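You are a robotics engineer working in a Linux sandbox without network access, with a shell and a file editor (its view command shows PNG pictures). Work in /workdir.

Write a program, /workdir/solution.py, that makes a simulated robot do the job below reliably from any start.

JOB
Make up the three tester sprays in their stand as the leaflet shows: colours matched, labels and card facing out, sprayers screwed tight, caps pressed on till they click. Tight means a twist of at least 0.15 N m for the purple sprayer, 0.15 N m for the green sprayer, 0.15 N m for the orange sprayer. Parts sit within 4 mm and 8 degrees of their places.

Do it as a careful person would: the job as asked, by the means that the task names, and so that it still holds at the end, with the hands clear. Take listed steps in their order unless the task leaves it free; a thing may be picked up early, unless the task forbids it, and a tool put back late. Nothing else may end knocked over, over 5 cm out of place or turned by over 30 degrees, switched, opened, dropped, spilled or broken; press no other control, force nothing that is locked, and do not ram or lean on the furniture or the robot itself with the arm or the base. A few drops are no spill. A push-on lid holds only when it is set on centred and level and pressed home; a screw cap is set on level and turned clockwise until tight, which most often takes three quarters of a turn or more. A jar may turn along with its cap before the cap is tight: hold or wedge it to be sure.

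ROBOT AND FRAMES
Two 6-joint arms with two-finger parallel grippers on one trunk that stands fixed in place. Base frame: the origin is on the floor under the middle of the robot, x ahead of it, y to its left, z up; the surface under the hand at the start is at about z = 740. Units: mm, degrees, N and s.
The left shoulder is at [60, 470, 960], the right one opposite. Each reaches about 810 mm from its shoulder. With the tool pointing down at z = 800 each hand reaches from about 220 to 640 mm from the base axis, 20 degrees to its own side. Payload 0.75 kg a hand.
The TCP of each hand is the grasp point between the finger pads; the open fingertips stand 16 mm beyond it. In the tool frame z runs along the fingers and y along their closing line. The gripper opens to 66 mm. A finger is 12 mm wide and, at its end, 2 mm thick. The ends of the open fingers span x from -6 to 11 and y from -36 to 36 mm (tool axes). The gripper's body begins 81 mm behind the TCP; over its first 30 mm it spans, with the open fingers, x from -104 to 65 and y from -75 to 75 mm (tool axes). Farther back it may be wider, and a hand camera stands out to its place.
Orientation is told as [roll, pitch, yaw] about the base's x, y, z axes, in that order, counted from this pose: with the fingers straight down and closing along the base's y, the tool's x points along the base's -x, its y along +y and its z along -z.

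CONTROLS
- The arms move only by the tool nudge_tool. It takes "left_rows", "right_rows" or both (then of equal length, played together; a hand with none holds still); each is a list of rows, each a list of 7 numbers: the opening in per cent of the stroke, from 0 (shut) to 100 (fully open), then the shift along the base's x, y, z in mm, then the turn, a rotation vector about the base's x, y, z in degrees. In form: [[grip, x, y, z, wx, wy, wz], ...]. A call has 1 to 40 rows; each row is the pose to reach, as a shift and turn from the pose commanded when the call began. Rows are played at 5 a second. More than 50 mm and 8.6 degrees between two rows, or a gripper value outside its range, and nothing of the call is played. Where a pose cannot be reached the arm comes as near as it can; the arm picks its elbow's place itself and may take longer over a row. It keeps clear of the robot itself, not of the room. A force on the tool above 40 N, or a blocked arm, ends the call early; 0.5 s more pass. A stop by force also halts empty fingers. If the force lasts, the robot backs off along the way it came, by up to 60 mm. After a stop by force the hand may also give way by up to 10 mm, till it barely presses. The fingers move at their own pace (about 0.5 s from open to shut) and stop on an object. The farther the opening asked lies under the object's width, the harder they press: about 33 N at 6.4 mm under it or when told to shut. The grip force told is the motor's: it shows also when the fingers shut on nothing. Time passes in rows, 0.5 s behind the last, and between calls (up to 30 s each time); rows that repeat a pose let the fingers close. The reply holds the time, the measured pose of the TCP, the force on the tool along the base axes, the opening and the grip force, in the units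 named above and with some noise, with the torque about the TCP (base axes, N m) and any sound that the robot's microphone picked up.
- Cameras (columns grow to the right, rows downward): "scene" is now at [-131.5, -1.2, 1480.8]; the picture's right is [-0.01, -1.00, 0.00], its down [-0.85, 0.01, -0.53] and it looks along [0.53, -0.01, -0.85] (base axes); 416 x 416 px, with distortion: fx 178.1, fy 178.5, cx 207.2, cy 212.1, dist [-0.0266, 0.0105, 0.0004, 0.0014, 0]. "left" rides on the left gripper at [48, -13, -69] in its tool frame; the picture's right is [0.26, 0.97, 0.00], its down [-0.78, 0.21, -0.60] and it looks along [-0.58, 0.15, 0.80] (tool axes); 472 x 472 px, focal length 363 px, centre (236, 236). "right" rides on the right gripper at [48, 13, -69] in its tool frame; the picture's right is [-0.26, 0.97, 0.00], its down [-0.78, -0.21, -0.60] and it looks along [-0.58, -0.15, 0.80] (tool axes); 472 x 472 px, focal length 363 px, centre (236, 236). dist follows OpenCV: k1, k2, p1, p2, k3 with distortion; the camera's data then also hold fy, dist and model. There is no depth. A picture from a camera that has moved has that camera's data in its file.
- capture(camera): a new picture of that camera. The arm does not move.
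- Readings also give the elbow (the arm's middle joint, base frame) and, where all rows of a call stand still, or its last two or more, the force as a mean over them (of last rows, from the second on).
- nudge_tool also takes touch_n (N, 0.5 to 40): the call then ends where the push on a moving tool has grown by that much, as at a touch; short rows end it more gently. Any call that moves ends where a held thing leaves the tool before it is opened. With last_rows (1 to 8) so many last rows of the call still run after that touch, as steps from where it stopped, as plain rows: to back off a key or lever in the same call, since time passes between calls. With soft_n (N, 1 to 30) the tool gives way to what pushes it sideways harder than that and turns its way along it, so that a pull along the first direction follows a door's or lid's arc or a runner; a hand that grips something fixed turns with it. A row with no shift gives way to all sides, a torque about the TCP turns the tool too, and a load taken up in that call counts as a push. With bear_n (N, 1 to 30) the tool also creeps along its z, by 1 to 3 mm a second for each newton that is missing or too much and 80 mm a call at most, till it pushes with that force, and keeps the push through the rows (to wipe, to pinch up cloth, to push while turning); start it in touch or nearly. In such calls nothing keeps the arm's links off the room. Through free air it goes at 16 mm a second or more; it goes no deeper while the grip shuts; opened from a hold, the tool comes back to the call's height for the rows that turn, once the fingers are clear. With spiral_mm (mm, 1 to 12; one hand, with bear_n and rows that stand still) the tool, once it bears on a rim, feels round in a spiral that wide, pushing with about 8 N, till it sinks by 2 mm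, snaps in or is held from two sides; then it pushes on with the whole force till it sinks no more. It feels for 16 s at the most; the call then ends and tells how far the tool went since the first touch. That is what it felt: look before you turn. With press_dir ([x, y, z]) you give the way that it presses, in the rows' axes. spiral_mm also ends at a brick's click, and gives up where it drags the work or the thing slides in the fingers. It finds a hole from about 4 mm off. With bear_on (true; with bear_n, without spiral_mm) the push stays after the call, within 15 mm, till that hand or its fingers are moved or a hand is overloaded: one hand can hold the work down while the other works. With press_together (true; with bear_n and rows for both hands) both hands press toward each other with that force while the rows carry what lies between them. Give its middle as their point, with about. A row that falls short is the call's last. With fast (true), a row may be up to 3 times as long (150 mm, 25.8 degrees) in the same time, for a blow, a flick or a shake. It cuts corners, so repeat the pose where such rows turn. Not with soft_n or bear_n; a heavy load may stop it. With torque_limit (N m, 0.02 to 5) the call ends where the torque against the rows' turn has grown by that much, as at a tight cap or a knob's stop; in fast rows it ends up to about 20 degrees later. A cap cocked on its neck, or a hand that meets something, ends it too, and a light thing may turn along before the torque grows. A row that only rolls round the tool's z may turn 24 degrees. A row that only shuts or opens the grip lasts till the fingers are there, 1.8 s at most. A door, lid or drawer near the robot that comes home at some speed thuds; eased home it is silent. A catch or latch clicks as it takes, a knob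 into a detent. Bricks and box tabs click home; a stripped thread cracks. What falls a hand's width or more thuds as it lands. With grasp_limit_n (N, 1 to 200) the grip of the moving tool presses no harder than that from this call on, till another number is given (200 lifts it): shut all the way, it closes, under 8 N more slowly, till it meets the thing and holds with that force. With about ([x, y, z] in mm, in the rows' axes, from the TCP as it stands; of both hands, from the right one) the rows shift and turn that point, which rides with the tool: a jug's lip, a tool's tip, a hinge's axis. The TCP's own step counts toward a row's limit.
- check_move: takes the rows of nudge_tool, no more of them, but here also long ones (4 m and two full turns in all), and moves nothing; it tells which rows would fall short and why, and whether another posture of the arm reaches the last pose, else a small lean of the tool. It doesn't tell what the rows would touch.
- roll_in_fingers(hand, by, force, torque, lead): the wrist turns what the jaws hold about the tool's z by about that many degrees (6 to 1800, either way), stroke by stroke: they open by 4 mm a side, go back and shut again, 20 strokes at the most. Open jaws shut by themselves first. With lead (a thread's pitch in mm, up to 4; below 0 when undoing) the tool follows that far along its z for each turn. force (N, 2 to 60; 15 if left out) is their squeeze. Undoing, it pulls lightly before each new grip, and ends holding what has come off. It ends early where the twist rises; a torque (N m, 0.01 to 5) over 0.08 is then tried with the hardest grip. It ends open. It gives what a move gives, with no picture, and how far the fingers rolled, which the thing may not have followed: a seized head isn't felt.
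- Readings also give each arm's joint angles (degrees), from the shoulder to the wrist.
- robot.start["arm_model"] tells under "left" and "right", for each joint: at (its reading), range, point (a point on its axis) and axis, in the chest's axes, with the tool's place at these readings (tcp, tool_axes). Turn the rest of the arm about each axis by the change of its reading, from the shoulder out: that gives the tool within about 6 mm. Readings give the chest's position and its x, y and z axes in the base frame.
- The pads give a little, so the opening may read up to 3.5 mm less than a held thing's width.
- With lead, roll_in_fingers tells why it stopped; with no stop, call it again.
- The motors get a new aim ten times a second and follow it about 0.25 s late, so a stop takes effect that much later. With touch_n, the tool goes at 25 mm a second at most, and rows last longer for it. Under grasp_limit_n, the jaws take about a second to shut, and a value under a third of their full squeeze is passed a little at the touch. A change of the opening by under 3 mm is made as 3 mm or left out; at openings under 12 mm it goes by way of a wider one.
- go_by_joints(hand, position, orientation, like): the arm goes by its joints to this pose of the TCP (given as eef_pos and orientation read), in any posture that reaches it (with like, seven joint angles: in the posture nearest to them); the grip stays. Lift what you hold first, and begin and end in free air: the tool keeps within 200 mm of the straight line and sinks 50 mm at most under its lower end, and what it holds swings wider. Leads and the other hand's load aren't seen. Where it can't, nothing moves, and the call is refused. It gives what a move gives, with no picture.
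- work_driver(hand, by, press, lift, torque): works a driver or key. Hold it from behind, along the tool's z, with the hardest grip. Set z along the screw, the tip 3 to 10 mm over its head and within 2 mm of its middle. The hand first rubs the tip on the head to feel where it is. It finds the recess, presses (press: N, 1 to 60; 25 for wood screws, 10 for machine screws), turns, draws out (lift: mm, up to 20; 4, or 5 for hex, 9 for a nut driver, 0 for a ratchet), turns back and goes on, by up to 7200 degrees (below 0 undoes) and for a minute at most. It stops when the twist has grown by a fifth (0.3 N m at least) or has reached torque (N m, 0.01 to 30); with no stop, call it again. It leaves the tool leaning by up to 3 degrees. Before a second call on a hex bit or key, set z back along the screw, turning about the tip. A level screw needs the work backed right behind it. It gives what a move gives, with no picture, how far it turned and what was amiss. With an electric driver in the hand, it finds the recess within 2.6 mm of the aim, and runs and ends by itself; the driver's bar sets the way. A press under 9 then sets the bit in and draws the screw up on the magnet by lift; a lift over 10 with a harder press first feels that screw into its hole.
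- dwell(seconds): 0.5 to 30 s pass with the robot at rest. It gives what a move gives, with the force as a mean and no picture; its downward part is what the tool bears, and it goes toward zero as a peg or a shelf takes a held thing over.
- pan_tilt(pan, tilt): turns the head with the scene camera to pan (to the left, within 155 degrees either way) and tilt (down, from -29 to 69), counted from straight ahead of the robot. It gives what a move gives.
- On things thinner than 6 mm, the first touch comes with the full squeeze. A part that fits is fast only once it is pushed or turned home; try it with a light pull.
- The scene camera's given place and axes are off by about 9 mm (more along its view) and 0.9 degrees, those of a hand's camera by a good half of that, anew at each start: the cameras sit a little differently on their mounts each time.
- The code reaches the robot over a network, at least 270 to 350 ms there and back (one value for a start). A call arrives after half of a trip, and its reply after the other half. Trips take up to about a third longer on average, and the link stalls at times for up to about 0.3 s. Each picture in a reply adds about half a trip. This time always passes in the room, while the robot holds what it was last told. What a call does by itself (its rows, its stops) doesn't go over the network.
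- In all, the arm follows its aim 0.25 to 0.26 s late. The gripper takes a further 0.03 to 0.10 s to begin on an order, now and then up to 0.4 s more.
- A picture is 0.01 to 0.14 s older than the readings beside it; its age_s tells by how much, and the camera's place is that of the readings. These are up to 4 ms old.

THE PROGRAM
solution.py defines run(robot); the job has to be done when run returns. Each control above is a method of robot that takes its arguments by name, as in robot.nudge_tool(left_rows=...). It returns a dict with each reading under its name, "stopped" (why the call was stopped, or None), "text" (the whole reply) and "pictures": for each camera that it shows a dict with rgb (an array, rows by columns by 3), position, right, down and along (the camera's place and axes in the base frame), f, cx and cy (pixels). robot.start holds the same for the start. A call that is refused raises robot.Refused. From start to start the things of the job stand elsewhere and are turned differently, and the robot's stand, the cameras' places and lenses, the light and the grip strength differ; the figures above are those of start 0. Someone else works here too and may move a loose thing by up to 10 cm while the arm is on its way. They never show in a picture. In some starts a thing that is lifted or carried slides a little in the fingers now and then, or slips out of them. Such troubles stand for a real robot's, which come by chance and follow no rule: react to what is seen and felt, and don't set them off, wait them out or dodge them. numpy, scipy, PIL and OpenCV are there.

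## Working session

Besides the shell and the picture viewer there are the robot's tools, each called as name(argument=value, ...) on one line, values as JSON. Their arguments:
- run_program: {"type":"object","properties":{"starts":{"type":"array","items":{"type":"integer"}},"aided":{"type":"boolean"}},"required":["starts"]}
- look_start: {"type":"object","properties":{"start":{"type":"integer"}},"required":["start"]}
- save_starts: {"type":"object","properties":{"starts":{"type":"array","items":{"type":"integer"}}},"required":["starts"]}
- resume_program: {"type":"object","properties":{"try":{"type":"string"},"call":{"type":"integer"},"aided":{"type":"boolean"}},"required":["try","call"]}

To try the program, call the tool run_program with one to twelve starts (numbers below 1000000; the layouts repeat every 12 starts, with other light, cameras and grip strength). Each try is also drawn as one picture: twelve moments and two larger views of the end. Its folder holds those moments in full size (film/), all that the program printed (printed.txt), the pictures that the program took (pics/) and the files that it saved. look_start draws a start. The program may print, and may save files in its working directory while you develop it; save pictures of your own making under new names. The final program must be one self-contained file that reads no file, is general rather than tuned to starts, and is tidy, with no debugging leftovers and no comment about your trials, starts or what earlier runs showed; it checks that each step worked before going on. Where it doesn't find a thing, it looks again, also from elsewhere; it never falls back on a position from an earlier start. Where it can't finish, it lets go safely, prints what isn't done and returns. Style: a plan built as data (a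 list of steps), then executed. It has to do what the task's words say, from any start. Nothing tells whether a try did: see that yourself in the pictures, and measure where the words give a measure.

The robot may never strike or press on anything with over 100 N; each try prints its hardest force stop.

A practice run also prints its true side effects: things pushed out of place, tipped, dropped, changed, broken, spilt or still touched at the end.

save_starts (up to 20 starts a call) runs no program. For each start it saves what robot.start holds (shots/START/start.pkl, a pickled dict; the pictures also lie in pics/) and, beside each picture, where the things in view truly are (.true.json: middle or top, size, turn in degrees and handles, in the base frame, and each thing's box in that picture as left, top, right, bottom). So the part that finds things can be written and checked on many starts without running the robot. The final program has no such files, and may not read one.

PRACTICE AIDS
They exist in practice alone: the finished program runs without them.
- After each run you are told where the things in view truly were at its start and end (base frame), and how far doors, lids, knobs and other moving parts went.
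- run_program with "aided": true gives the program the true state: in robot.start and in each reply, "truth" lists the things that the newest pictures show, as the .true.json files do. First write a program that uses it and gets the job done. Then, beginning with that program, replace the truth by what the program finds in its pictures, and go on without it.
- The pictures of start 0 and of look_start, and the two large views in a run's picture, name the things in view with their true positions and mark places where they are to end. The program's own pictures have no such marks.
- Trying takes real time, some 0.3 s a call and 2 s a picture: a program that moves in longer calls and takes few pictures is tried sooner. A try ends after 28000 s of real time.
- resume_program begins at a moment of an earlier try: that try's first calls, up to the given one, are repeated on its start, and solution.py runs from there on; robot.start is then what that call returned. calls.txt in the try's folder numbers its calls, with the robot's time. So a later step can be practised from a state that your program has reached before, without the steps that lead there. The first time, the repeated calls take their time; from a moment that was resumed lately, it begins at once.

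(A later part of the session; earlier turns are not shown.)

run_program(starts=[84,85,86,87,88,89,90,91,92,93,94,95], aided=true)

```text
start 84: the program ran to its end; ended at 2265 s after 1141 calls; force stops 0; side effects: none; picture: runs/020_start84/film.png
truly, at the start (base frame, mm): lavender tester bottle middle [491.0, 128.0, 786.0], turned -134.0 degrees; purple scent cartridge middle [634.0, -178.0, 762.0], turned -17.0 degrees; lime tester bottle middle [613.0, 231.0, 786.0], turned 11.0 degrees; green scent cartridge middle [434.0, -248.0, 762.0], turned 145.0 degrees; sandal tester bottle middle [399.0, 222.0, 786.0], turned 84.0 degrees; orange scent cartridge middle [649.0, 50.0, 762.0], turned -148.0 degrees; tester card middle [449.0, -60.0, 772.0], turned -90.0 degrees; purple sprayer middle [381.0, -147.0, 756.0], turned -90.0 degrees; purple spray cap middle [428.0, 46.0, 752.0], turned -85.0 degrees; green sprayer middle [506.0, -419.0, 756.0], turned 109.0 degrees; green spray cap middle [332.0, 37.0, 752.0], turned 60.0 degrees; orange sprayer middle [481.0, -164.0, 756.0], turned -145.0 degrees; orange spray cap middle [311.0, -34.0, 752.0], turned -178.0 degrees; trial floor cleaner bottle middle [465.0, 360.0, 813.0], turned -55.0 degrees; trial bathroom cleaner bottle middle [545.0, 360.0, 813.0], turned 80.0 degrees; trial toilet cleaner bottle middle [630.0, 356.0, 815.0], turned -115.0 degrees
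truly, at the end (base frame, mm): lavender tester bottle middle [550.0, 14.0, 792.0], turned -92.0 degrees; lime tester bottle middle [550.0, -60.0, 792.0], turned -93.0 degrees; sandal tester bottle middle [549.0, -135.0, 792.0], turned -90.0 degrees; tester card middle [601.0, -59.0, 852.0], turned -90.0 degrees; purple sprayer middle [550.0, 14.0, 819.0], turned 2.0 degrees; purple spray cap middle [550.0, 14.0, 863.0], turned -39.0 degrees; green sprayer middle [550.0, -60.0, 819.0], turned -1.0 degrees; green spray cap middle [550.0, -60.0, 863.0], turned 43.0 degrees; orange sprayer middle [549.0, -135.0, 819.0], turned 8.0 degrees; orange spray cap middle [549.0, -135.0, 863.0], turned 151.0 degrees; trial floor cleaner bottle middle [465.0, 360.0, 813.0], turned -55.0 degrees; trial toilet cleaner price card middle [452.0, 492.0, 770.0], turned -90.0 degrees; trial floor cleaner price card middle [452.0, 584.0, 770.0], turned -90.0 degrees; trial bathroom cleaner bottle middle [545.0, 360.0, 813.0], turned 80.0 degrees; trial bathroom cleaner price card middle [452.0, 676.0, 770.0], turned -90.0 degrees; trial toilet cleaner bottle middle [630.0, 356.0, 815.0], turned -115.0 degrees
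UNDONE [] setbacks 3

start 85: the program ran to its end; ended at 1978 s after 1053 calls; force stops 0; side effects: none; picture: runs/020_start85/film.png
truly, at the start (base frame, mm): lavender tester bottle middle [610.0, 178.0, 786.0], turned -99.0 degrees; purple scent cartridge middle [389.0, 5.0, 762.0], turned 111.0 degrees; lime tester bottle middle [452.0, 224.0, 786.0], turned -125.0 degrees; green scent cartridge middle [332.0, -119.0, 762.0], turned -30.0 degrees; sandal tester bottle middle [529.0, 141.0, 786.0], turned -134.0 degrees; orange scent cartridge middle [611.0, -398.0, 762.0], turned 72.0 degrees; tester card middle [449.0, -60.0, 772.0], turned -90.0 degrees; purple sprayer middle [641.0, -269.0, 756.0], turned 26.0 degrees; purple spray cap middle [455.0, -150.0, 752.0], turned 111.0 degrees; green sprayer middle [498.0, -386.0, 756.0], turned 143.0 degrees; green spray cap middle [685.0, 229.0, 752.0], turned -114.0 degrees; orange sprayer middle [564.0, -76.0, 783.0], turned 83.0 degrees; orange spray cap middle [444.0, -204.0, 752.0], turned -27.0 degrees; trial floor cleaner bottle middle [465.0, 360.0, 813.0], turned -55.0 degrees; trial bathroom cleaner bottle middle [545.0, 360.0, 813.0], turned 80.0 degrees; trial toilet cleaner bottle middle [630.0, 356.0, 815.0], turned -115.0 degrees
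truly, at the end (base frame, mm): lavender tester bottle middle [551.0, 14.0, 792.0], turned -91.0 degrees; lime tester bottle middle [549.0, -60.0, 792.0], turned -91.0 degrees; sandal tester bottle middle [550.0, -135.0, 792.0], turned -93.0 degrees; tester card middle [601.0, -59.0, 852.0], turned -90.0 degrees; purple sprayer middle [551.0, 14.0, 819.0], turned -75.0 degrees; purple spray cap middle [551.0, 14.0, 863.0], turned 68.0 degrees; green sprayer middle [549.0, -60.0, 819.0], turned 11.0 degrees; green spray cap middle [549.0, -60.0, 863.0], turned -165.0 degrees; orange sprayer middle [550.0, -135.0, 819.0], turned 35.0 degrees; orange spray cap middle [550.0, -135.0, 863.0], turned 5.0 degrees; trial floor cleaner bottle middle [465.0, 360.0, 813.0], turned -55.0 degrees; trial toilet cleaner price card middle [452.0, 492.0, 770.0], turned -90.0 degrees; trial floor cleaner price card middle [452.0, 584.0, 770.0], turned -90.0 degrees; trial bathroom cleaner bottle middle [545.0, 360.0, 813.0], turned 80.0 degrees; trial bathroom cleaner price card middle [452.0, 676.0, 770.0], turned -90.0 degrees; trial toilet cleaner bottle middle [630.0, 356.0, 815.0], turned -115.0 degrees
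UNDONE [] setbacks 1

start 86: the program ran to its end; ended at 2579 s after 1334 calls; force stops 0; side effects: none; picture: runs/020_start86/film.png
truly, at the start (base frame, mm): lavender tester bottle middle [520.0, 157.0, 786.0], turned 71.0 degrees; purple scent cartridge middle [404.0, -148.0, 762.0], turned 154.0 degrees; lime tester bottle middle [604.0, 134.0, 786.0], turned 86.0 degrees; green scent cartridge middle [656.0, -155.0, 762.0], turned 81.0 degrees; sandal tester bottle middle [417.0, 142.0, 786.0], turned 108.0 degrees; orange scent cartridge middle [509.0, -390.0, 762.0], turned -168.0 degrees; tester card middle [449.0, -60.0, 772.0], turned -90.0 degrees; purple sprayer middle [478.0, -201.0, 756.0], turned 147.0 degrees; purple spray cap middle [360.0, -40.0, 752.0], turned 103.0 degrees; green sprayer middle [674.0, -352.0, 756.0], turned -125.0 degrees; green spray cap middle [493.0, 57.0, 752.0], turned 172.0 degrees; orange sprayer middle [359.0, -95.0, 756.0], turned 179.0 degrees; orange spray cap middle [372.0, 45.0, 752.0], turned -164.0 degrees; trial floor cleaner bottle middle [465.0, 360.0, 813.0], turned -55.0 degrees
truly, at the end (base frame, mm): lavender tester bottle middle [550.0, 14.0, 792.0], turned -92.0 degrees; lime tester bottle middle [549.0, -60.0, 792.0], turned -91.0 degrees; sandal tester bottle middle [550.0, -134.0, 792.0], turned -92.0 degrees; tester card middle [601.0, -59.0, 852.0], turned -90.0 degrees; purple sprayer middle [550.0, 14.0, 819.0], turned 5.0 degrees; purple spray cap middle [550.0, 14.0, 863.0], turned 87.0 degrees; green sprayer middle [549.0, -60.0, 819.0], turned 54.0 degrees; green spray cap middle [549.0, -60.0, 863.0], turned 142.0 degrees; orange sprayer middle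 [550.0, -134.0, 819.0], turned -15.0 degrees; orange spray cap middle [550.0, -134.0, 863.0], turned -168.0 degrees; trial floor cleaner bottle middle [465.0, 360.0, 813.0], turned -55.0 degrees; trial toilet cleaner price card middle [452.0, 492.0, 770.0], turned -90.0 degrees; trial floor cleaner price card middle [452.0, 584.0, 770.0], turned -90.0 degrees; trial bathroom cleaner bottle middle [545.0, 360.0, 813.0], turned 80.0 degrees; trial bathroom cleaner price card middle [452.0, 676.0, 770.0], turned -90.0 degrees; trial toilet cleaner bottle middle [630.0, 356.0, 815.0], turned -115.0 degrees
UNDONE ['the orange cap is not seen in its place at the end'] setbacks 7

start 87: the program ran to its end; ended at 2091 s after 1067 calls; force stops 0; side effects: none; picture: runs/020_start87/film.png
truly, at the start (base frame, mm): lavender tester bottle middle [304.0, -175.0, 786.0], turned -141.0 degrees; purple scent cartridge middle [488.0, 48.0, 762.0], turned -64.0 degrees; lime tester bottle middle [603.0, 7.0, 786.0], turned 102.0 degrees; green scent cartridge middle [620.0, -270.0, 762.0], turned -64.0 degrees; sandal tester bottle middle [326.0, -46.0, 786.0], turned 67.0 degrees; orange scent cartridge middle [301.0, -273.0, 762.0], turned -111.0 degrees; tester card middle [399.0, -110.0, 772.0], turned -90.0 degrees; purple sprayer middle [416.0, -231.0, 756.0], turned -16.0 degrees; purple spray cap middle [579.0, 101.0, 752.0], turned 89.0 degrees; green sprayer middle [666.0, -175.0, 776.0], turned 136.0 degrees; green spray cap middle [405.0, 25.0, 752.0], turned 118.0 degrees; orange spray cap middle [395.0, 112.0, 752.0], turned 129.0 degrees; trial floor cleaner bottle middle [415.0, 310.0, 813.0], turned -55.0 degrees; trial bathroom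 cleaner bottle middle [495.0, 310.0, 813.0], turned 80.0 degrees; trial toilet cleaner bottle middle [580.0, 306.0, 815.0], turned -115.0 degrees; tester leaflet middle [768.0, -193.0, 873.0], turned -86.0 degrees
truly, at the end (base frame, mm): lavender tester bottle middle [500.0, -35.0, 792.0], turned -92.0 degrees; lime tester bottle middle [501.0, -109.0, 792.0], turned -90.0 degrees; sandal tester bottle middle [500.0, -185.0, 792.0], turned -93.0 degrees; tester card middle [551.0, -110.0, 852.0], turned -90.0 degrees; purple sprayer middle [500.0, -35.0, 819.0], turned -52.0 degrees; purple spray cap middle [500.0, -35.0, 863.0], turned 75.0 degrees; green sprayer middle [501.0, -109.0, 819.0], turned 5.0 degrees; green spray cap middle [501.0, -109.0, 863.0], turned 104.0 degrees; orange sprayer middle [500.0, -185.0, 819.0], turned 46.0 degrees; orange spray cap middle [500.0, -185.0, 863.0], turned 142.0 degrees; trial toilet cleaner price card middle [402.0, 442.0, 770.0], turned -90.0 degrees; trial floor cleaner price card middle [402.0, 534.0, 770.0], turned -90.0 degrees; trial floor cleaner bottle middle [415.0, 310.0, 813.0], turned -55.0 degrees; trial bathroom cleaner price card middle [402.0, 626.0, 770.0], turned -90.0 degrees; trial bathroom cleaner bottle middle [495.0, 310.0, 813.0], turned 80.0 degrees; trial toilet cleaner bottle middle [580.0, 306.0, 815.0], turned -115.0 degrees
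UNDONE [] setbacks 0

start 88: the program ran to its end; ended at 2624 s after 1425 calls; force stops 0; side effects: none; picture: runs/020_start88/film.png
truly, at the start (base frame, mm): lavender tester bottle middle [473.0, 133.0, 786.0], turned -168.0 degrees; purple scent cartridge middle [319.0, -49.0, 762.0], turned -128.0 degrees; lime tester bottle middle [694.0, 225.0, 786.0], turned -108.0 degrees; green scent cartridge middle [600.0, -317.0, 762.0], turned 22.0 degrees; sandal tester bottle middle [581.0, 72.0, 786.0], turned 106.0 degrees; orange scent cartridge middle [572.0, -197.0, 749.0], turned -97.0 degrees; tester card middle [399.0, -60.0, 772.0], turned -90.0 degrees; purple sprayer middle [399.0, -155.0, 756.0], turned -2.0 degrees; purple spray cap middle [326.0, 43.0, 752.0], turned -103.0 degrees; green sprayer middle [518.0, -206.0, 760.0], turned -37.0 degrees; green spray cap middle [461.0, 225.0, 752.0], turned 156.0 degrees; orange sprayer middle [484.0, -23.0, 781.0], turned 90.0 degrees; orange spray cap middle [514.0, 242.0, 752.0], turned 163.0 degrees; trial floor cleaner bottle middle [415.0, 360.0, 813.0], turned -55.0 degrees; trial bathroom cleaner bottle middle [495.0, 360.0, 813.0], turned 80.0 degrees; trial toilet cleaner bottle middle [580.0, 356.0, 815.0], turned -115.0 degrees
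truly, at the end (base frame, mm): lavender tester bottle middle [499.0, 16.0, 792.0], turned -91.0 degrees; lime tester bottle middle [500.0, -61.0, 792.0], turned -91.0 degrees; sandal tester bottle middle [500.0, -136.0, 792.0], turned -90.0 degrees; tester card middle [551.0, -59.0, 852.0], turned -90.0 degrees; purple sprayer middle [499.0, 16.0, 819.0], turned -32.0 degrees; purple spray cap middle [499.0, 16.0, 863.0], turned -87.0 degrees; green sprayer middle [500.0, -61.0, 819.0], turned 18.0 degrees; green spray cap middle [500.0, -61.0, 863.0], turned 96.0 degrees; orange sprayer middle [500.0, -136.0, 819.0], turned -90.0 degrees; orange spray cap middle [500.0, -136.0, 863.0], turned 86.0 degrees; trial floor cleaner bottle middle [415.0, 360.0, 813.0], turned -55.0 degrees; trial toilet cleaner price card middle [402.0, 492.0, 770.0], turned -90.0 degrees; trial floor cleaner price card middle [402.0, 584.0, 770.0], turned -90.0 degrees; trial bathroom cleaner bottle middle [495.0, 360.0, 813.0], turned 80.0 degrees; trial bathroom cleaner price card middle [402.0, 676.0, 770.0], turned -90.0 degrees; trial toilet cleaner bottle middle [580.0, 356.0, 815.0], turned -115.0 degrees
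UNDONE [] setbacks 2

start 89: the program ran to its end; ended at 2300 s after 1280 calls; force stops 0; side effects: none; picture: runs/020_start89/film.png
truly, at the start (base frame, mm): lavender tester bottle middle [360.0, -48.0, 786.0], turned 97.0 degrees; purple scent cartridge middle [450.0, -151.0, 762.0], turned 91.0 degrees; lime tester bottle middle [683.0, 261.0, 786.0], turned -129.0 degrees; green scent cartridge middle [580.0, -204.0, 749.0], turned 166.0 degrees; sandal tester bottle middle [512.0, 101.0, 786.0], turned -86.0 degrees; orange scent cartridge middle [612.0, 92.0, 762.0], turned -60.0 degrees; tester card middle [449.0, -60.0, 772.0], turned -90.0 degrees; purple sprayer middle [354.0, -219.0, 756.0], turned 32.0 degrees; purple spray cap middle [545.0, 186.0, 752.0], turned 142.0 degrees; green sprayer middle [586.0, -352.0, 793.0], turned 170.0 degrees; green spray cap middle [482.0, 229.0, 752.0], turned 112.0 degrees; orange sprayer middle [381.0, -333.0, 756.0], turned -56.0 degrees; orange spray cap middle [459.0, 128.0, 752.0], turned -179.0 degrees; trial floor cleaner bottle middle [465.0, 360.0, 813.0], turned -55.0 degrees
truly, at the end (base frame, mm): lavender tester bottle middle [550.0, 15.0, 792.0], turned -92.0 degrees; lime tester bottle middle [550.0, -60.0, 792.0], turned -93.0 degrees; sandal tester bottle middle [550.0, -135.0, 792.0], turned -92.0 degrees; tester card middle [600.0, -59.0, 852.0], turned -90.0 degrees; purple sprayer middle [550.0, 15.0, 819.0], turned 3.0 degrees; purple spray cap middle [550.0, 15.0, 863.0], turned 97.0 degrees; green sprayer middle [550.0, -60.0, 819.0], turned 15.0 degrees; green spray cap middle [550.0, -60.0, 863.0], turned 49.0 degrees; orange sprayer middle [550.0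, -135.0, 819.0], turned 56.0 degrees; orange spray cap middle [550.0, -135.0, 863.0], turned -144.0 degrees; trial floor cleaner bottle middle [465.0, 360.0, 813.0], turned -55.0 degrees; trial toilet cleaner price card middle [452.0, 492.0, 770.0], turned -90.0 degrees; trial floor cleaner price card middle [452.0, 584.0, 770.0], turned -90.0 degrees; trial bathroom cleaner bottle middle [545.0, 360.0, 813.0], turned 80.0 degrees; trial bathroom cleaner price card middle [452.0, 676.0, 770.0], turned -90.0 degrees; trial toilet cleaner bottle middle [630.0, 356.0, 815.0], turned -115.0 degrees
UNDONE [] setbacks 1

start 90: the program ran to its end; ended at 2218 s after 1169 calls; force stops 0; side effects: none; picture: runs/020_start90/film.png
truly, at the start (base frame, mm): lavender tester bottle middle [381.0, 191.0, 786.0], turned 25.0 degrees; purple scent cartridge middle [585.0, -221.0, 762.0], turned 88.0 degrees; lime tester bottle middle [762.0, 279.0, 786.0], turned 96.0 degrees; green scent cartridge middle [498.0, -126.0, 762.0], turned 38.0 degrees; sandal tester bottle middle [530.0, 172.0, 786.0], turned -146.0 degrees; orange scent cartridge middle [416.0, -163.0, 762.0], turned 42.0 degrees; tester card middle [449.0, -60.0, 772.0], turned -90.0 degrees; purple sprayer middle [650.0, -117.0, 756.0], turned -90.0 degrees; purple spray cap middle [424.0, 72.0, 752.0], turned 37.0 degrees; green sprayer middle [408.0, -320.0, 756.0], turned -102.0 degrees; green spray cap middle [353.0, -99.0, 752.0], turned -156.0 degrees; orange sprayer middle [348.0, -41.0, 756.0], turned -8.0 degrees; orange spray cap middle [478.0, 258.0, 752.0], turned 7.0 degrees; trial floor cleaner bottle middle [465.0, 360.0, 813.0], turned -55.0 degrees; trial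 bathroom cleaner bottle middle [545.0, 360.0, 813.0], turned 80.0 degrees; trial toilet cleaner bottle middle [630.0, 356.0, 815.0], turned -115.0 degrees
truly, at the end (base frame, mm): lavender tester bottle middle [550.0, 15.0, 792.0], turned -92.0 degrees; lime tester bottle middle [550.0, -60.0, 792.0], turned -92.0 degrees; sandal tester bottle middle [550.0, -135.0, 792.0], turned -93.0 degrees; tester card middle [601.0, -59.0, 852.0], turned -90.0 degrees; purple sprayer middle [550.0, 15.0, 819.0], turned -21.0 degrees; purple spray cap middle [550.0, 15.0, 863.0], turned -4.0 degrees; green sprayer middle [550.0, -60.0, 819.0], turned -90.0 degrees; green spray cap middle [550.0, -60.0, 863.0], turned -109.0 degrees; orange sprayer middle [550.0, -135.0, 819.0], turned 12.0 degrees; orange spray cap middle [550.0, -135.0, 863.0], turned -55.0 degrees; trial floor cleaner bottle middle [465.0, 360.0, 813.0], turned -55.0 degrees; trial toilet cleaner price card middle [452.0, 492.0, 770.0], turned -90.0 degrees; trial floor cleaner price card middle [452.0, 584.0, 770.0], turned -90.0 degrees; trial bathroom cleaner bottle middle [545.0, 360.0, 813.0], turned 80.0 degrees; trial bathroom cleaner price card middle [452.0, 676.0, 770.0], turned -90.0 degrees; trial toilet cleaner bottle middle [630.0, 356.0, 815.0], turned -115.0 degrees
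UNDONE [] setbacks 1

start 91: the program ran to its end; ended at 2056 s after 1067 calls; force stops 0; side effects: none; picture: runs/020_start91/film.png
truly, at the start (base frame, mm): lavender tester bottle middle [369.0, 46.0, 786.0], turned -32.0 degrees; purple scent cartridge middle [394.0, -192.0, 762.0], turned 143.0 degrees; lime tester bottle middle [639.0, -9.0, 786.0], turned 17.0 degrees; green scent cartridge middle [476.0, -400.0, 762.0], turned -148.0 degrees; sandal tester bottle middle [528.0, 124.0, 786.0], turned -5.0 degrees; orange scent cartridge middle [659.0, -439.0, 762.0], turned -54.0 degrees; tester card middle [449.0, -60.0, 772.0], turned -90.0 degrees; purple sprayer middle [391.0, -367.0, 756.0], turned 91.0 degrees; purple spray cap middle [508.0, 260.0, 752.0], turned 11.0 degrees; green sprayer middle [306.0, -221.0, 756.0], turned -42.0 degrees; green spray cap middle [498.0, -157.0, 752.0], turned 163.0 degrees; orange sprayer middle [442.0, -301.0, 756.0], turned -78.0 degrees; orange spray cap middle [658.0, 222.0, 752.0], turned 68.0 degrees; trial floor cleaner bottle middle [465.0, 360.0, 813.0], turned -55.0 degrees; trial bathroom cleaner bottle middle [545.0, 360.0, 813.0], turned 80.0 degrees
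truly, at the end (base frame, mm): lavender tester bottle middle [550.0, 15.0, 792.0], turned -92.0 degrees; lime tester bottle middle [550.0, -60.0, 792.0], turned -93.0 degrees; sandal tester bottle middle [551.0, -135.0, 792.0], turned -92.0 degrees; tester card middle [600.0, -59.0, 852.0], turned -90.0 degrees; purple sprayer middle [550.0, 15.0, 819.0], turned -1.0 degrees; purple spray cap middle [550.0, 15.0, 863.0], turned -63.0 degrees; green sprayer middle [550.0, -60.0, 819.0], turned -13.0 degrees; green spray cap middle [550.0, -60.0, 863.0], turned -136.0 degrees; orange sprayer middle [551.0, -135.0, 819.0], turned 19.0 degrees; orange spray cap middle [551.0, -135.0, 863.0], turned -40.0 degrees; trial floor cleaner bottle middle [465.0, 360.0, 813.0], turned -55.0 degrees; trial toilet cleaner price card middle [452.0, 492.0, 770.0], turned -90.0 degrees; trial floor cleaner price card middle [452.0, 584.0, 770.0], turned -90.0 degrees; trial bathroom cleaner bottle middle [545.0, 360.0, 813.0], turned 80.0 degrees; trial bathroom cleaner price card middle [452.0, 676.0, 770.0], turned -90.0 degrees; trial toilet cleaner bottle middle [630.0, 356.0, 815.0], turned -115.0 degrees
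UNDONE [] setbacks 0

start 92: the program ran to its end; ended at 1892 s after 995 calls; force stops 0; side effects: none; picture: runs/020_start92/film.png
truly, at the start (base frame, mm): lavender tester bottle middle [444.0, 36.0, 786.0], turned 50.0 degrees; purple scent cartridge middle [595.0, -115.0, 762.0], turned 96.0 degrees; lime tester bottle middle [677.0, 45.0, 786.0], turned -15.0 degrees; green scent cartridge middle [386.0, -333.0, 762.0], turned 26.0 degrees; sandal tester bottle middle [562.0, 97.0, 786.0], turned -100.0 degrees; orange scent cartridge middle [444.0, -255.0, 762.0], turned 127.0 degrees; tester card middle [399.0, -210.0, 772.0], turned -90.0 degrees; purple sprayer middle [590.0, -373.0, 756.0], turned -13.0 degrees; purple spray cap middle [278.0, -222.0, 752.0], turned -167.0 degrees; green sprayer middle [582.0, -330.0, 756.0], turned -18.0 degrees; green spray cap middle [359.0, -104.0, 752.0], turned 67.0 degrees; orange sprayer middle [478.0, -351.0, 756.0], turned -28.0 degrees; orange spray cap middle [291.0, -150.0, 752.0], turned 0.0 degrees; trial floor cleaner bottle middle [415.0, 210.0, 813.0], turned -55.0 degrees; trial bathroom cleaner bottle middle [495.0, 210.0, 813.0], turned 80.0 degrees; trial toilet cleaner bottle middle [580.0, 206.0, 815.0], turned -115.0 degrees
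truly, at the end (base frame, mm): lavender tester bottle middle [500.0, -135.0, 792.0], turned -93.0 degrees; lime tester bottle middle [500.0, -210.0, 792.0], turned -93.0 degrees; sandal tester bottle middle [500.0, -284.0, 792.0], turned -92.0 degrees; tester card middle [551.0, -210.0, 852.0], turned -90.0 degrees; purple sprayer middle [500.0, -135.0, 819.0], turned -46.0 degrees; purple spray cap middle [500.0, -135.0, 863.0], turned -173.0 degrees; green sprayer middle [500.0, -210.0, 819.0], turned -30.0 degrees; green spray cap middle [500.0, -210.0, 864.0], turned 54.0 degrees; orange sprayer middle [500.0, -284.0, 819.0], turned -30.0 degrees; orange spray cap middle [500.0, -284.0, 863.0], turned -31.0 degrees; trial floor cleaner price card middle [402.0, 434.0, 770.0], turned -90.0 degrees; trial bathroom cleaner price card middle [402.0, 526.0, 770.0], turned -90.0 degrees; trial toilet cleaner price card middle [402.0, 342.0, 770.0], turned -90.0 degrees; trial disinfectant price card middle [404.0, 618.0, 770.0], turned -90.0 degrees; trial floor cleaner bottle middle [415.0, 210.0, 813.0], turned -55.0 degrees; trial bathroom cleaner bottle middle [495.0, 210.0, 813.0], turned 80.0 degrees
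UNDONE [] setbacks 0

start 93: the program ran to its end; ended at 2413 s after 1229 calls; force stops 4, the hardest at 43 N; side effects: none; picture: runs/020_start93/film.png
truly, at the start (base frame, mm): lavender tester bottle middle [321.0, 213.0, 786.0], turned 33.0 degrees; purple scent cartridge middle [526.0, -186.0, 749.0], turned 96.0 degrees; lime tester bottle middle [624.0, 130.0, 786.0], turned 51.0 degrees; green scent cartridge middle [489.0, -122.0, 762.0], turned -174.0 degrees; sandal tester bottle middle [347.0, 45.0, 786.0], turned 126.0 degrees; orange scent cartridge middle [401.0, -280.0, 762.0], turned 113.0 degrees; tester card middle [449.0, -60.0, 772.0], turned -90.0 degrees; purple sprayer middle [642.0, -176.0, 756.0], turned -68.0 degrees; purple spray cap middle [518.0, 187.0, 752.0], turned -179.0 degrees; green sprayer middle [408.0, -145.0, 756.0], turned 67.0 degrees; green spray cap middle [511.0, 132.0, 752.0], turned -11.0 degrees; orange sprayer middle [677.0, -332.0, 756.0], turned -147.0 degrees; orange spray cap middle [448.0, 52.0, 752.0], turned -131.0 degrees; trial floor cleaner bottle middle [465.0, 360.0, 813.0], turned -55.0 degrees; trial bathroom cleaner bottle middle [545.0, 360.0, 813.0], turned 80.0 degrees; trial toilet cleaner bottle middle [630.0, 356.0, 815.0], turned -115.0 degrees
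truly, at the end (base frame, mm): lavender tester bottle middle [551.0, 15.0, 792.0], turned -90.0 degrees; lime tester bottle middle [551.0, -61.0, 792.0], turned -90.0 degrees; sandal tester bottle middle [551.0, -135.0, 792.0], turned -92.0 degrees; tester card middle [602.0, -60.0, 852.0], turned -90.0 degrees; purple sprayer middle [551.0, 15.0, 819.0], turned -55.0 degrees; purple spray cap middle [551.0, 15.0, 863.0], turned -145.0 degrees; green sprayer middle [551.0, -61.0, 819.0], turned -110.0 degrees; green spray cap middle [551.0, -61.0, 863.0], turned -53.0 degrees; orange sprayer middle [551.0, -135.0, 819.0], turned 46.0 degrees; orange spray cap middle [551.0, -135.0, 863.0], turned -159.0 degrees; trial floor cleaner bottle middle [465.0, 360.0, 813.0], turned -55.0 degrees; trial toilet cleaner price card middle [452.0, 492.0, 770.0], turned -90.0 degrees; trial floor cleaner price card middle [452.0, 584.0, 770.0], turned -90.0 degrees; trial bathroom cleaner bottle middle [545.0, 360.0, 813.0], turned 80.0 degrees; trial bathroom cleaner price card middle [452.0, 676.0, 770.0], turned -90.0 degrees; trial toilet cleaner bottle middle [630.0, 356.0, 815.0], turned -115.0 degrees
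UNDONE [] setbacks 5

start 94: the program ran to its end; ended at 1911 s after 955 calls; force stops 0; side effects: none; picture: runs/020_start94/film.png
truly, at the start (base frame, mm): lavender tester bottle middle [517.0, 216.0, 786.0], turned -34.0 degrees; purple scent cartridge middle [588.0, -397.0, 762.0], turned -92.0 degrees; lime tester bottle middle [506.0, 123.0, 786.0], turned 4.0 degrees; green scent cartridge middle [426.0, -418.0, 762.0], turned 90.0 degrees; sandal tester bottle middle [327.0, 126.0, 786.0], turned -37.0 degrees; orange scent cartridge middle [476.0, -374.0, 762.0], turned -113.0 degrees; tester card middle [399.0, -60.0, 772.0], turned -90.0 degrees; purple sprayer middle [486.0, -194.0, 756.0], turned 175.0 degrees; purple spray cap middle [439.0, -114.0, 752.0], turned 145.0 degrees; green sprayer middle [391.0, -268.0, 756.0], turned -79.0 degrees; green spray cap middle [342.0, 16.0, 752.0], turned -104.0 degrees; orange sprayer middle [304.0, -180.0, 756.0], turned -178.0 degrees; orange spray cap middle [391.0, 211.0, 752.0], turned -177.0 degrees; trial floor cleaner bottle middle [415.0, 360.0, 813.0], turned -55.0 degrees; trial bathroom cleaner bottle middle [495.0, 360.0, 813.0], turned 80.0 degrees; trial toilet cleaner bottle middle [580.0, 356.0, 815.0], turned -115.0 degrees
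truly, at the end (base frame, mm): lavender tester bottle middle [501.0, 14.0, 792.0], turned -90.0 degrees; lime tester bottle middle [500.0, -60.0, 792.0], turned -93.0 degrees; sandal tester bottle middle [500.0, -135.0, 792.0], turned -91.0 degrees; tester card middle [551.0, -59.0, 852.0], turned -90.0 degrees; purple sprayer middle [501.0, 14.0, 819.0], turned -6.0 degrees; purple spray cap middle [501.0, 14.0, 863.0], turned -158.0 degrees; green sprayer middle [500.0, -60.0, 819.0], turned -15.0 degrees; green spray cap middle [500.0, -60.0, 863.0], turned -112.0 degrees; orange sprayer middle [500.0, -135.0, 819.0], turned -6.0 degrees; orange spray cap middle [500.0, -135.0, 863.0], turned 93.0 degrees; trial floor cleaner bottle middle [415.0, 360.0, 813.0], turned -55.0 degrees; trial toilet cleaner price card middle [402.0, 492.0, 770.0], turned -90.0 degrees; trial floor cleaner price card middle [402.0, 584.0, 770.0], turned -90.0 degrees; trial bathroom cleaner bottle middle [495.0, 360.0, 813.0], turned 80.0 degrees; trial bathroom cleaner price card middle [402.0, 676.0, 770.0], turned -90.0 degrees; trial toilet cleaner bottle middle [580.0, 356.0, 815.0], turned -115.0 degrees
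UNDONE [] setbacks 0

start 95: the program ran to its end; ended at 2812 s after 1328 calls; force stops 0; side effects: none; picture: runs/020_start95/film.png
truly, at the start (base frame, mm): lavender tester bottle middle [501.0, 169.0, 786.0], turned -169.0 degrees; purple scent cartridge middle [613.0, -364.0, 762.0], turned 170.0 degrees; lime tester bottle middle [544.0, 102.0, 786.0], turned -78.0 degrees; green scent cartridge middle [368.0, -270.0, 762.0], turned -115.0 degrees; sandal tester bottle middle [362.0, 68.0, 786.0], turned -142.0 degrees; tester card middle [399.0, -160.0, 772.0], turned -90.0 degrees; purple sprayer middle [482.0, -547.0, 756.0], turned 0.0 degrees; purple spray cap middle [553.0, 3.0, 752.0], turned -148.0 degrees; green sprayer middle [515.0, -316.0, 759.0], turned -112.0 degrees; green spray cap middle [608.0, -115.0, 752.0], turned -55.0 degrees; orange sprayer middle [280.0, -175.0, 756.0], turned 78.0 degrees; orange spray cap middle [612.0, 142.0, 752.0], turned -108.0 degrees; trial floor cleaner bottle middle [415.0, 260.0, 813.0], turned -55.0 degrees; trial bathroom cleaner bottle middle [495.0, 260.0, 813.0], turned 80.0 degrees; trial toilet cleaner bottle middle [580.0, 256.0, 815.0], turned -115.0 degrees; trial toilet cleaner price card middle [402.0, 392.0, 770.0], turned -90.0 degrees
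truly, at the end (base frame, mm): lavender tester bottle middle [500.0, -85.0, 792.0], turned -93.0 degrees; lime tester bottle middle [500.0, -160.0, 792.0], turned -93.0 degrees; sandal tester bottle middle [500.0, -235.0, 792.0], turned -92.0 degrees; tester card middle [550.0, -159.0, 852.0], turned -90.0 degrees; purple sprayer middle [500.0, -85.0, 819.0], turned -18.0 degrees; purple spray cap middle [500.0, -85.0, 863.0], turned -151.0 degrees; green sprayer middle [500.0, -160.0, 819.0], turned -136.0 degrees; green spray cap middle [625.0, -23.0, 752.0], turned -51.0 degrees; orange sprayer middle [500.0, -235.0, 819.0], turned -12.0 degrees; orange spray cap middle [500.0, -235.0, 863.0], turned 118.0 degrees; trial floor cleaner price card middle [402.0, 484.0, 770.0], turned -90.0 degrees; trial toilet cleaner price card middle [402.0, 392.0, 770.0], turned -90.0 degrees; trial bathroom cleaner price card middle [402.0, 576.0, 770.0], turned -90.0 degrees; trial floor cleaner bottle middle [415.0, 260.0, 813.0], turned -55.0 degrees; trial disinfectant price card middle [404.0, 668.0, 770.0], turned -90.0 degrees; trial bathroom cleaner bottle middle [495.0, 260.0, 813.0], turned 80.0 degrees
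UNDONE ['the green cap is not pressed on', 'the green cap is not seen in its place at the end'] setbacks 11
```

```bash
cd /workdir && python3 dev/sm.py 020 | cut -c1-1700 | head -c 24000
```

```text
/020_start84 [64]pbott:l30 m4 [100]gbott:l50 m4 [139]obott:l10 m3 [162]obott:r10 m4 [200]pcart:r40 [216]suspect purple sprayer TRUE m17 [328]locate purple sprayer score=0.68 [328]gcart:r20 m4 [366]ocart:l50 slid8 slid3 m3 [391]ocart:r10 m4 [432]pspra:r50 m6 T31[0.04,0.06,0.36,0.44] r0.65 [572]gspra:r70 m6 T30[0.03,0.27,0.22,0.38] r-0.25 [701]ospra:r70 m6 T33[0.03,0.32,0.25,0.32] r-0.27 [837]pcap:l30 m4 snap [892]gcap:r20 m4 
   !! the green cap is not as it was.  [950]locate green cap score=0.49 [950]ocap:r10 ap0.38 
   !! the fingers missed the orange cap.  [972]locate orange cap score=0.00 [983]spotted orange cap TRUE [990]locate orange cap score=0.84 
   !! the green cap is not as it was.  [1009]locate green cap score=0.53 [1009]ocap:r10 m4 snap snap [1072]card:r40 m4
/020_start85 [64]ospra:r100 m3 [85]pbott:l30 slid5 m4 [122]gbott:l40 m4 [161]obott:l10 m3 [187]obott:r30 m4 [220]pcart:l30 m4 [260]gcart:r20 m4 [298]ocart:r10 m4 [337]pspra:r110 slid1 m3p0.48 [361]pspra:l50 m8 T29[0.03,0.05,0.27,0.54] r0.13 [510]gspra:r100 m3 [531]gspra:r50 m6 T29[0.07,0.08,0.28,0.61] r-0.39 [665]ospra:r70 m6 T33[0.07,0.21,0.43,0.35] r-0.50 [796]pcap:r30 m4 snap [850]gcap:l40 ap0.27 
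   !! the green cap is not as it was.  [868]locate green cap score=0.00 [878]spotted green cap TRUE [884]locate green cap score=0.82 [884]ocap:r10 m4 snap [932]gcap:l40 m4 snap [983]card:r40 ap0.47 m4 in0.49
/020_start86 [64]pbott:l10 m3 [88]pbott:l30 m4 [129]bcost:l20 slid1 m3 [154]identified green bottle TRUE [154]gbott:l10 m3 [176]gbott:r20 slid8 m4 [210]obott:l0 m3 [230]obott:r30 m6 [283]pcart:r30 slid8 
   !! the right arm cannot reach there.  m7lo0.42 [339]gcart:r30 m7 [396]ocart:r10 m4 [436]pcart:r30 m4 [474]pspra:r60 m6 T31[0.06,0.04,0.43,0.38] r-0.15 [619]gspra:r50 m6 T33[0.06,0.08,0.36,0.36] r-1.14 [750]ospra:r60 m6 T34[0.19,0.3,0.13,0.42] r-1.65 [880]pcap:l30 m4p0.53 snap [934]gcap:l40 m4 snap [984]ocap:r20 m4 [1022]ocap:r10 m4 snap [1070]card:r40 slid8 slid7 slid7 slid4 
   !! the right arm cannot reach there.  slid5 m10 [1153]card:r40 slid8 slid7 m6 in0.37 
   !! the orange cap is not in its place.  [1248]locate orange cap score=0.55 
   !! the orange cap is not in its place.  [1268]locate orange cap score=0.56 
   !! the orange cap is not in its place.  [1288]locate orange cap score=0.57 
   !! the orange cap is not in its place.  [1308]locate orange cap score=0.52 
   !! the orange cap is not in its place.  [1328]locate orange cap score=0.59
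/020_start87 [64]gspra:r100 slid8 m3 [87]pbott:r20 m4 [134]bcost:l40 m3 [163]identified green bottle TRUE [163]gbott:l0 m3 [186]gbott:r30 m4 [223]obott:r0 m4 [260]pcart:l30 [277]suspect green sprayer TRUE m4 [308]locate green sprayer score=0.58 [308]gcart:r20 slid3 m4 [346]ocart:r0 m4 [385]pspra:r80 m6 T32[0.07,0.08,0.54,0.52] r-0.52 [516]gspra:l50 m8 T33[0.06,0.35,0.23,0.47] r-0.44 [669]ospra:r130 m3p0.25 [697]locate orange sprayer score=0.66 [697]ospra:r50 m8 T32[0.05,0.04,0.4,0.44] r-0.39 [841]pcap:l30 m4 snap [892]gcap:r20 m4 snap [944]ocap:r30 m4 snap [995]card:r20 m4
/020_start88 [64]ospra:r110 m3p0.23 [96]locate orange sprayer score=0.60 [96]pbott:l20 m4 [134]gbott:l30 m3 [157]gbott:r20 m4lo0.36 [200]identified orange bottle TRUE [200]obott:l30 m3 [222]obott:r20 m4 [261]pcart:l20 m4 [300]gcart:r10 m4 [338]ocart:r90 slid1 slid1 slid2 
   !! the orange cartridge does not go into its place.  thud [514]lost orange cartridge score=0.07 [531]locate orange cartridge score=0.18 [541]spotted orange cartridge TRUE [548]locate orange cartridge score=0.68 [548]ocart:r80 
   !! the orange cartridge is not as it was.  [570]locate orange cartridge score=0.66 [570]ocart:r80 slid1 slid7 slid5 slid1 slid2 slid1 slid7 slid1 m20lo0.37 [725]pspra:r70 m10 T29[0.06,0.05,0.49,0.5] r-0.12 [888]gspra:r120 slid3 m3 [911]gspra:l60 m8 T32[0.09,0.04,0.26,0.36] r0.18 [1061]ospra:r60 m6 T32[0.03,0.02,0.25,0.44] r0.32 [1195]pcap:l20 m4p0.53 snap [1244]gcap:l40 m4 snap [1298]ocap:l50 m4 snap [1350]card:r30 m4
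/020_start89 [64]pbott:r0 m3 [86]pbott:l30 [91]suspect orange sprayer TRUE m4lo0.35 [132]locate orange sprayer score=0.67 [132]gbott:l30 m3 [156]gbott:r20 m4 [190]obott:r50 m4 [227]pcart:r30 m4 [266]gcart:r80 m3p0.47 [291]gcart:r50 slid6 
   !! the green cartridge does not go into its place.  slid7 m24lo0.42 [485]ocart:l30 m3 [506]ocart:r10 m4 [546]gcart:r20 m10 [624]pspra:r70 m6 T31[0.06,0.09,0.37,0.42] r-0.16 [771]gspra:r20 m8 T29[0.02,0.04,0.05,0.45] r0.26 [920]ospra:r50 m6 T32[0.02,0.05,0.38,0.36] r0.57 [1055]pcap:l30 m4p0.54 snap [1108]gcap:l40 m4 snap [1160]ocap:r50 m4 snap [1209]card:r40 m4 in0.49
/020_start90 [64]pspra:r70 m3 [87]pbott:l30 m4 [134]bcost:l170 [134]last resort bottle cost=4.23 m4 [165]identified green bottle TRUE [165]gbott:l0 m3 [188]gbott:r30 slid4 m4 [227]obott:l10 m3 [249]obott:r30 slid1 m4 [288]pcart:r40 slid8 m4 [328]gcart:r20 m4 [367]ocart:r10 m4 [404]pspra:r60 m8 T31[0.1,0.11,0.66,0.08] r-0.28 [566]gspra:r50 ap0.03 
   !! the green sprayer is not as it was.  [587]locate green sprayer score=0.06 [596]spotted green sprayer TRUE [602]ospra:r80 m8 T32[0.09,0.06,0.33,0.49] r-0.34 [744]gspra:r50 m12 T29[0.07,0.04,0.41,0.36] r-0.80 [919]pcap:l30 m4 snap [974]gcap:r20 m4p0.52 snap [1022]ocap:l0 m3 [1045]ocap:r10 m4p0.54 snap [1097]card:r50 slid1 m4 in0.49
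/020_start91 [64]pbott:l30 slid5 m4 [100]gbott:l170 [100]last resort green bottle m4 [129]gbott:r20 m4 [164]obott:l10 [180]suspect orange sprayer TRUE m3 [195]locate orange sprayer score=0.70 [195]obott:r10 m4 [231]pcart:r40 m6 [282]gcart:r20 m6 [335]ocart:r20 m4 [375]pspra:r70 m6 T31[0.06,0.09,0.32,0.45] r0.06 [519]gspra:r60 m6 T29[0.06,0.07,0.52,0.49] r-0.10 [649]ospra:r110 m3p0.34 [680]locate orange sprayer score=0.61 [680]ospra:r50 m6 T32[0.03,0.08,0.38,0.57] r-0.23 [810]pcap:l30 m4 snap [864]gcap:r20 m4p0.48 snap [916]ocap:l30 m3 [937]ocap:r10 m4 snap [990]card:r40 ap0.45 slid3 m4
/020_start92 [64]pcart:r20 m3lo0.44 [88]identified purple bottle TRUE [88]pbott:r20 m4 [128]gbott:l170 [128]obott:l20 m3 [148]gbott:l50 slid7 m3 [176]gbott:r10 m4 [211]obott:r20 m4 [247]pcart:r10 m4 [284]gcart:r10 m4 [321]ocart:r0 slid8 m4 [360]pspra:r80 m6 T32[0.05,0.07,0.52,0.32] r-0.79 [490]gspra:r70 m8 T33[0.03,0.33,0.21,0.36] r-0.24 [637]ospra:r80 m3 [657]ospra:r70 m6 T34[0.13,0.41,0.23,0.42] r-0.33 [781]pcap:r0 m4p0.54 snap [828]gcap:r0 m4p0.53 snap [877]ocap:r0 m4 snap [923]card:r10 slid3 m4
/020_start93 [64]pbott:l30 slid5 m4 [102]gbott:l30 m3 [128]gbott:r20 m4 [166]obott:r10 slid1 
   !! the right arm cannot reach there.  [236]locate orange bottle score=0.55 [236]pcart:r40 m4lo0.44 [275]gcart:r20 m4 [315]ocart:r10 m4 [356]pspra:r70 m6lo0.44 T31[0.05,0.09,0.34,0.46] r0.41 [502]gspra:r70 ap0.49 
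   !! the right arm stopped in row 7 (right hand): the held thing left the tool; the commanded pose is now the measured one.  [515]lost green sprayer score=0.16 [530]locate green sprayer score=0.08 [539]spotted green sprayer TRUE [545]locate green sprayer score=0.60 [545]ospra:r60 slid4 slid6 slid7 
   !! the right arm stopped in row 4 (right hand): the force on the tool passed its limit at 42 N (the readings are from after the stop); the commanded pose is now the measured one.  slid1 [624]locate orange sprayer score=0.08 [633]spotted orange sprayer TRUE [639]locate orange sprayer score=0.62 [639]gspra:r100 m3p0.53 [662]gspra:r50 m6 T29[0.06,0.05,0.26,0.33] r0.33 [796]ospra:r100 slid9 m3lo0.35 [822]ospra:r50 m6 T33[0.01,0.16,0.39,0.31] r0.15 [958]pcap:l30 m4p0.50 snap [1006]gcap:l40 m4p0.47 snap [1058]ocap:r20 m4 snap [1110]card:r40 ap0.34 
   !! the card is not as it was.  [1131]locate card score=0.51 TRUE [1131]card:r40 ap0.34 
   !! the card is not as it was.  [1152]locate card score=0.56 TRUE [1152]card:r40 ap0.38 m4 in0.36
/020_start94 [64]pbott:l20 m4 [93]gbott:l40 m4 [130]obott:r20 [154]suspect green sprayer TRUE m4 [177]locate green sprayer score=0.76 [177]pcart:r30 m4 [214]gcart:r10 m6 [269]ocart:r10 m4 [307]pspra:r50 m6 T33[0.06,0.23,0.45,0.54] r-0.59 [445]gspra:r110 m3 [465]gspra:r60 m6 T34[0.26,0.59,0.18,0.57] r-0.47 [600]ospra:r70 m6 T32[0.05,0.07,0.45,0.4] r-0.39 [733]pcap:r20 m4p0.53 snap [780]gcap:r10 m4 snap [833]ocap:l50 m4 snap [881]card:r30 m4
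/020_start95 [64]gspra:r80 m3lo0.43 [100]bcost:l0 m3 [126]identified purple bottle TRUE [126]pbott:r40 slid1 m18 [263]gbott:l20 m3 [288]gbott:r10 m4 [322]obott:r20 m4 [361]pcart:r10 m4 [400]gcart:r0 m4 [441]ocart:r10 
   !! the fingers missed the orange cartridge.  [470]locate orange cartridge score=0.71 [470]ocart:r10 [481]suspect green cap TRUE m4 [519]locate green cap score=0.00 [531]spotted green cap TRUE [542]locate green cap score=0.80 [542]pspra:r70 m6 T34[0.24,0.49,0.21,0.47] r-0.36 [669]gspra:r70 m6 T33[0.05,0.19,0.45,0.33] r-0.41 [797]ospra:r50 m6 T34[0.43,0.27,0.19,0.52] r-0.49 [923]pcap:l40 m4 snap [978]gcap:l170 [978]last resort green cap 
   !! there is no way to move the green cap.  [994]locate green cap score=0.79 [994]ocap:l40 m3 [1018]ocap:r10 m4 snap [1068]gcap:l170 [1068]last resort green cap 
   !! there is no way to move the green cap.  [1084]locate green cap score=0.80 [1084]gcap:l170 [1084]last resort green cap 
   !! there is no way to move the green cap.  [1100]locate green cap score=0.80 [1100]gcap:l170 [1100]last resort green cap 
   !! there is no way to move the green cap.  [1116]locate green cap score=0.80 [1116]gcap:l170 [1116]last resort green cap 
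   !! there is no way to move the green cap.  [1132]locate green cap score=0.79 [1132]card:r10 slid1 slid1 m6 
   !! the green cap is not in its place.  [1227]locate green cap score=0.83 
   !! the green cap is not in its place.  [1255]locate green cap score=0.83 
   !! the green cap is not in its place.  [1277]locate green cap score=0.83 
   !! the green cap is not in its place.  [1299]locate green cap score=0.85 
   !! the green cap is not in its place.  [1321]locate green cap score=0.85
```

```bash
cd /workdir && grep -h "stopped:" runs/020_*/out.txt | sed 's/\[[0-9]*\]//; s/[0-9.]\+/N/g' | sort | uniq -c | cut -c1-220; for s in 89 90; do grep -n "firm\|tight\|screwed\|stopped" runs/020_start$s/out.txt | cut -c1-190 | head -24; done
```

```text
      1     stopped: stopped in row N (left hand): the torque grew by the amount asked; the commanded pose is now the measured one
      1     stopped: stopped in row N (right hand): the arm was blocked; the commanded pose is now the measured one
      4     stopped: stopped in row N (right hand): the force on the tool passed its limit at N N (the readings are from after the stop); the commanded pose is now the measured one
      2     stopped: stopped in row N (right hand): the held thing left the tool; the commanded pose is now the measured one
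      1     stopped: stopped in row N (right hand): the torque grew by the amount asked; the commanded pose is now the measured one
214:[757] firm purple sprayer k=8 n=30 stopped=False twist=0.37 true=[549.0, 16.0, 820.0] y2 t1
215:[764] firm purple sprayer k=2 n=31 stopped=False twist=0.42 true=[550.0, 15.0, 820.0] y1 t0
216:[764] tight purple sprayer hand=left lean=40.00 n=31 base=0.06 last=[0.06, 0.09, 0.37, 0.42]
217:[771] screwed purple sprayer rise=-0.16 lean=0.37 scores=[0.68, 0.68, 0.07, 0.04, 0.07, 0.03, 0.11, 0.05, 0.06, 0.08] TRUE mine-[-0.8 -4.1  0. ] tilt 0/0.4 yaw 1
243:   [905] stopped: stopped in row 5 (right hand): the torque grew by the amount asked; the commanded pose is now the measured one
244:[906] firm green sprayer k=12 n=28 stopped=True twist=0.05 true=[551.0, -59.0, 820.0] y18 t1
245:[913] firm green sprayer k=2 n=29 stopped=False twist=0.45 true=[550.0, -60.0, 820.0] y14 t0
246:[913] tight green sprayer hand=right lean=30.00 n=29 base=0.05 last=[0.02, 0.04, 0.05, 0.45]
247:[920] screwed green sprayer rise=0.26 lean=0.32 scores=[0.72, 0.72, 0.06, 0.02, 0.14, 0.04, 0.05, 0.06, 0.03, 0.03] TRUE mine-[-1.7 -4.3  0.5] tilt 0/0.3 yaw 14
268:[1041] firm orange sprayer k=12 n=31 stopped=False twist=0.38 true=[551.0, -134.0, 820.0] y57 t1
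269:[1048] firm orange sprayer k=2 n=32 stopped=False twist=0.36 true=[551.0, -135.0, 820.0] y54 t1
270:[1048] tight orange sprayer hand=right lean=20.00 n=32 base=0.06 last=[0.02, 0.05, 0.38, 0.36]
271:[1055] screwed orange sprayer rise=0.57 lean=0.43 scores=[0.72, 0.72, 0.01, 0.07, 0.03, -0.0, -0.03, -0.03, 0.06, 0.03] TRUE mine-[-2.6 -3.8  0.8] tilt 0/0.4 yaw 55
147:[551] firm purple sprayer k=8 n=30 stopped=False twist=0.66 true=[551.0, 15.0, 820.0] y-22 t1
148:   [558] stopped: stopped in row 3 (left hand): the torque grew by the amount asked; the commanded pose is now the measured one
149:[559] firm purple sprayer k=2 n=31 stopped=True twist=0.08 true=[550.0, 15.0, 820.0] y-22 t0
150:[559] tight purple sprayer hand=left lean=40.00 n=31 base=0.05 last=[0.1, 0.11, 0.66, 0.08]
151:[566] screwed purple sprayer rise=-0.28 lean=0.19 scores=[0.66, 0.5, 0.06, 0.01, 0.02, 0.08, 0.13, 0.08, 0.08, 0.09] TRUE mine-[ 5.2 -1.9 -0.1] tilt 0/0.2 yaw -22
159:   [601] stopped: stopped in row 21 (right hand): the arm was blocked; the commanded pose is now the measured one
183:[731] firm orange sprayer k=12 n=31 stopped=False twist=0.33 true=[551.0, -134.0, 820.0] y14 t1
184:[737] firm orange sprayer k=2 n=32 stopped=False twist=0.49 true=[550.0, -135.0, 819.0] y11 t0
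185:[737] tight orange sprayer hand=right lean=20.00 n=32 base=0.05 last=[0.09, 0.06, 0.33, 0.49]
186:[744] screwed orange sprayer rise=-0.34 lean=0.29 scores=[0.65, 0.65, -0.0, -0.01, 0.11, 0.06, -0.02, -0.0, 0.0, -0.01] TRUE mine-[ 4.6 -2.4 -0.1] tilt 0/0.3 yaw 11
218:[904] firm green sprayer k=12 n=28 stopped=False twist=0.41 true=[550.0, -60.0, 819.0] y-91 t0
219:[911] firm green sprayer k=2 n=29 stopped=False twist=0.36 true=[550.0, -60.0, 819.0] y-92 t0
220:[911] tight green sprayer hand=right lean=30.00 n=29 base=0.05 last=[0.07, 0.04, 0.41, 0.36]
221:[919] screwed green sprayer rise=-0.80 lean=0.06 scores=[0.71, 0.45, 0.01, 0.06, 0.06, 0.07, 0.0, 0.04, 0.02, 0.13] TRUE mine-[ 4.5 -2.4 -0.6] tilt 0/0.1 yaw -91
```

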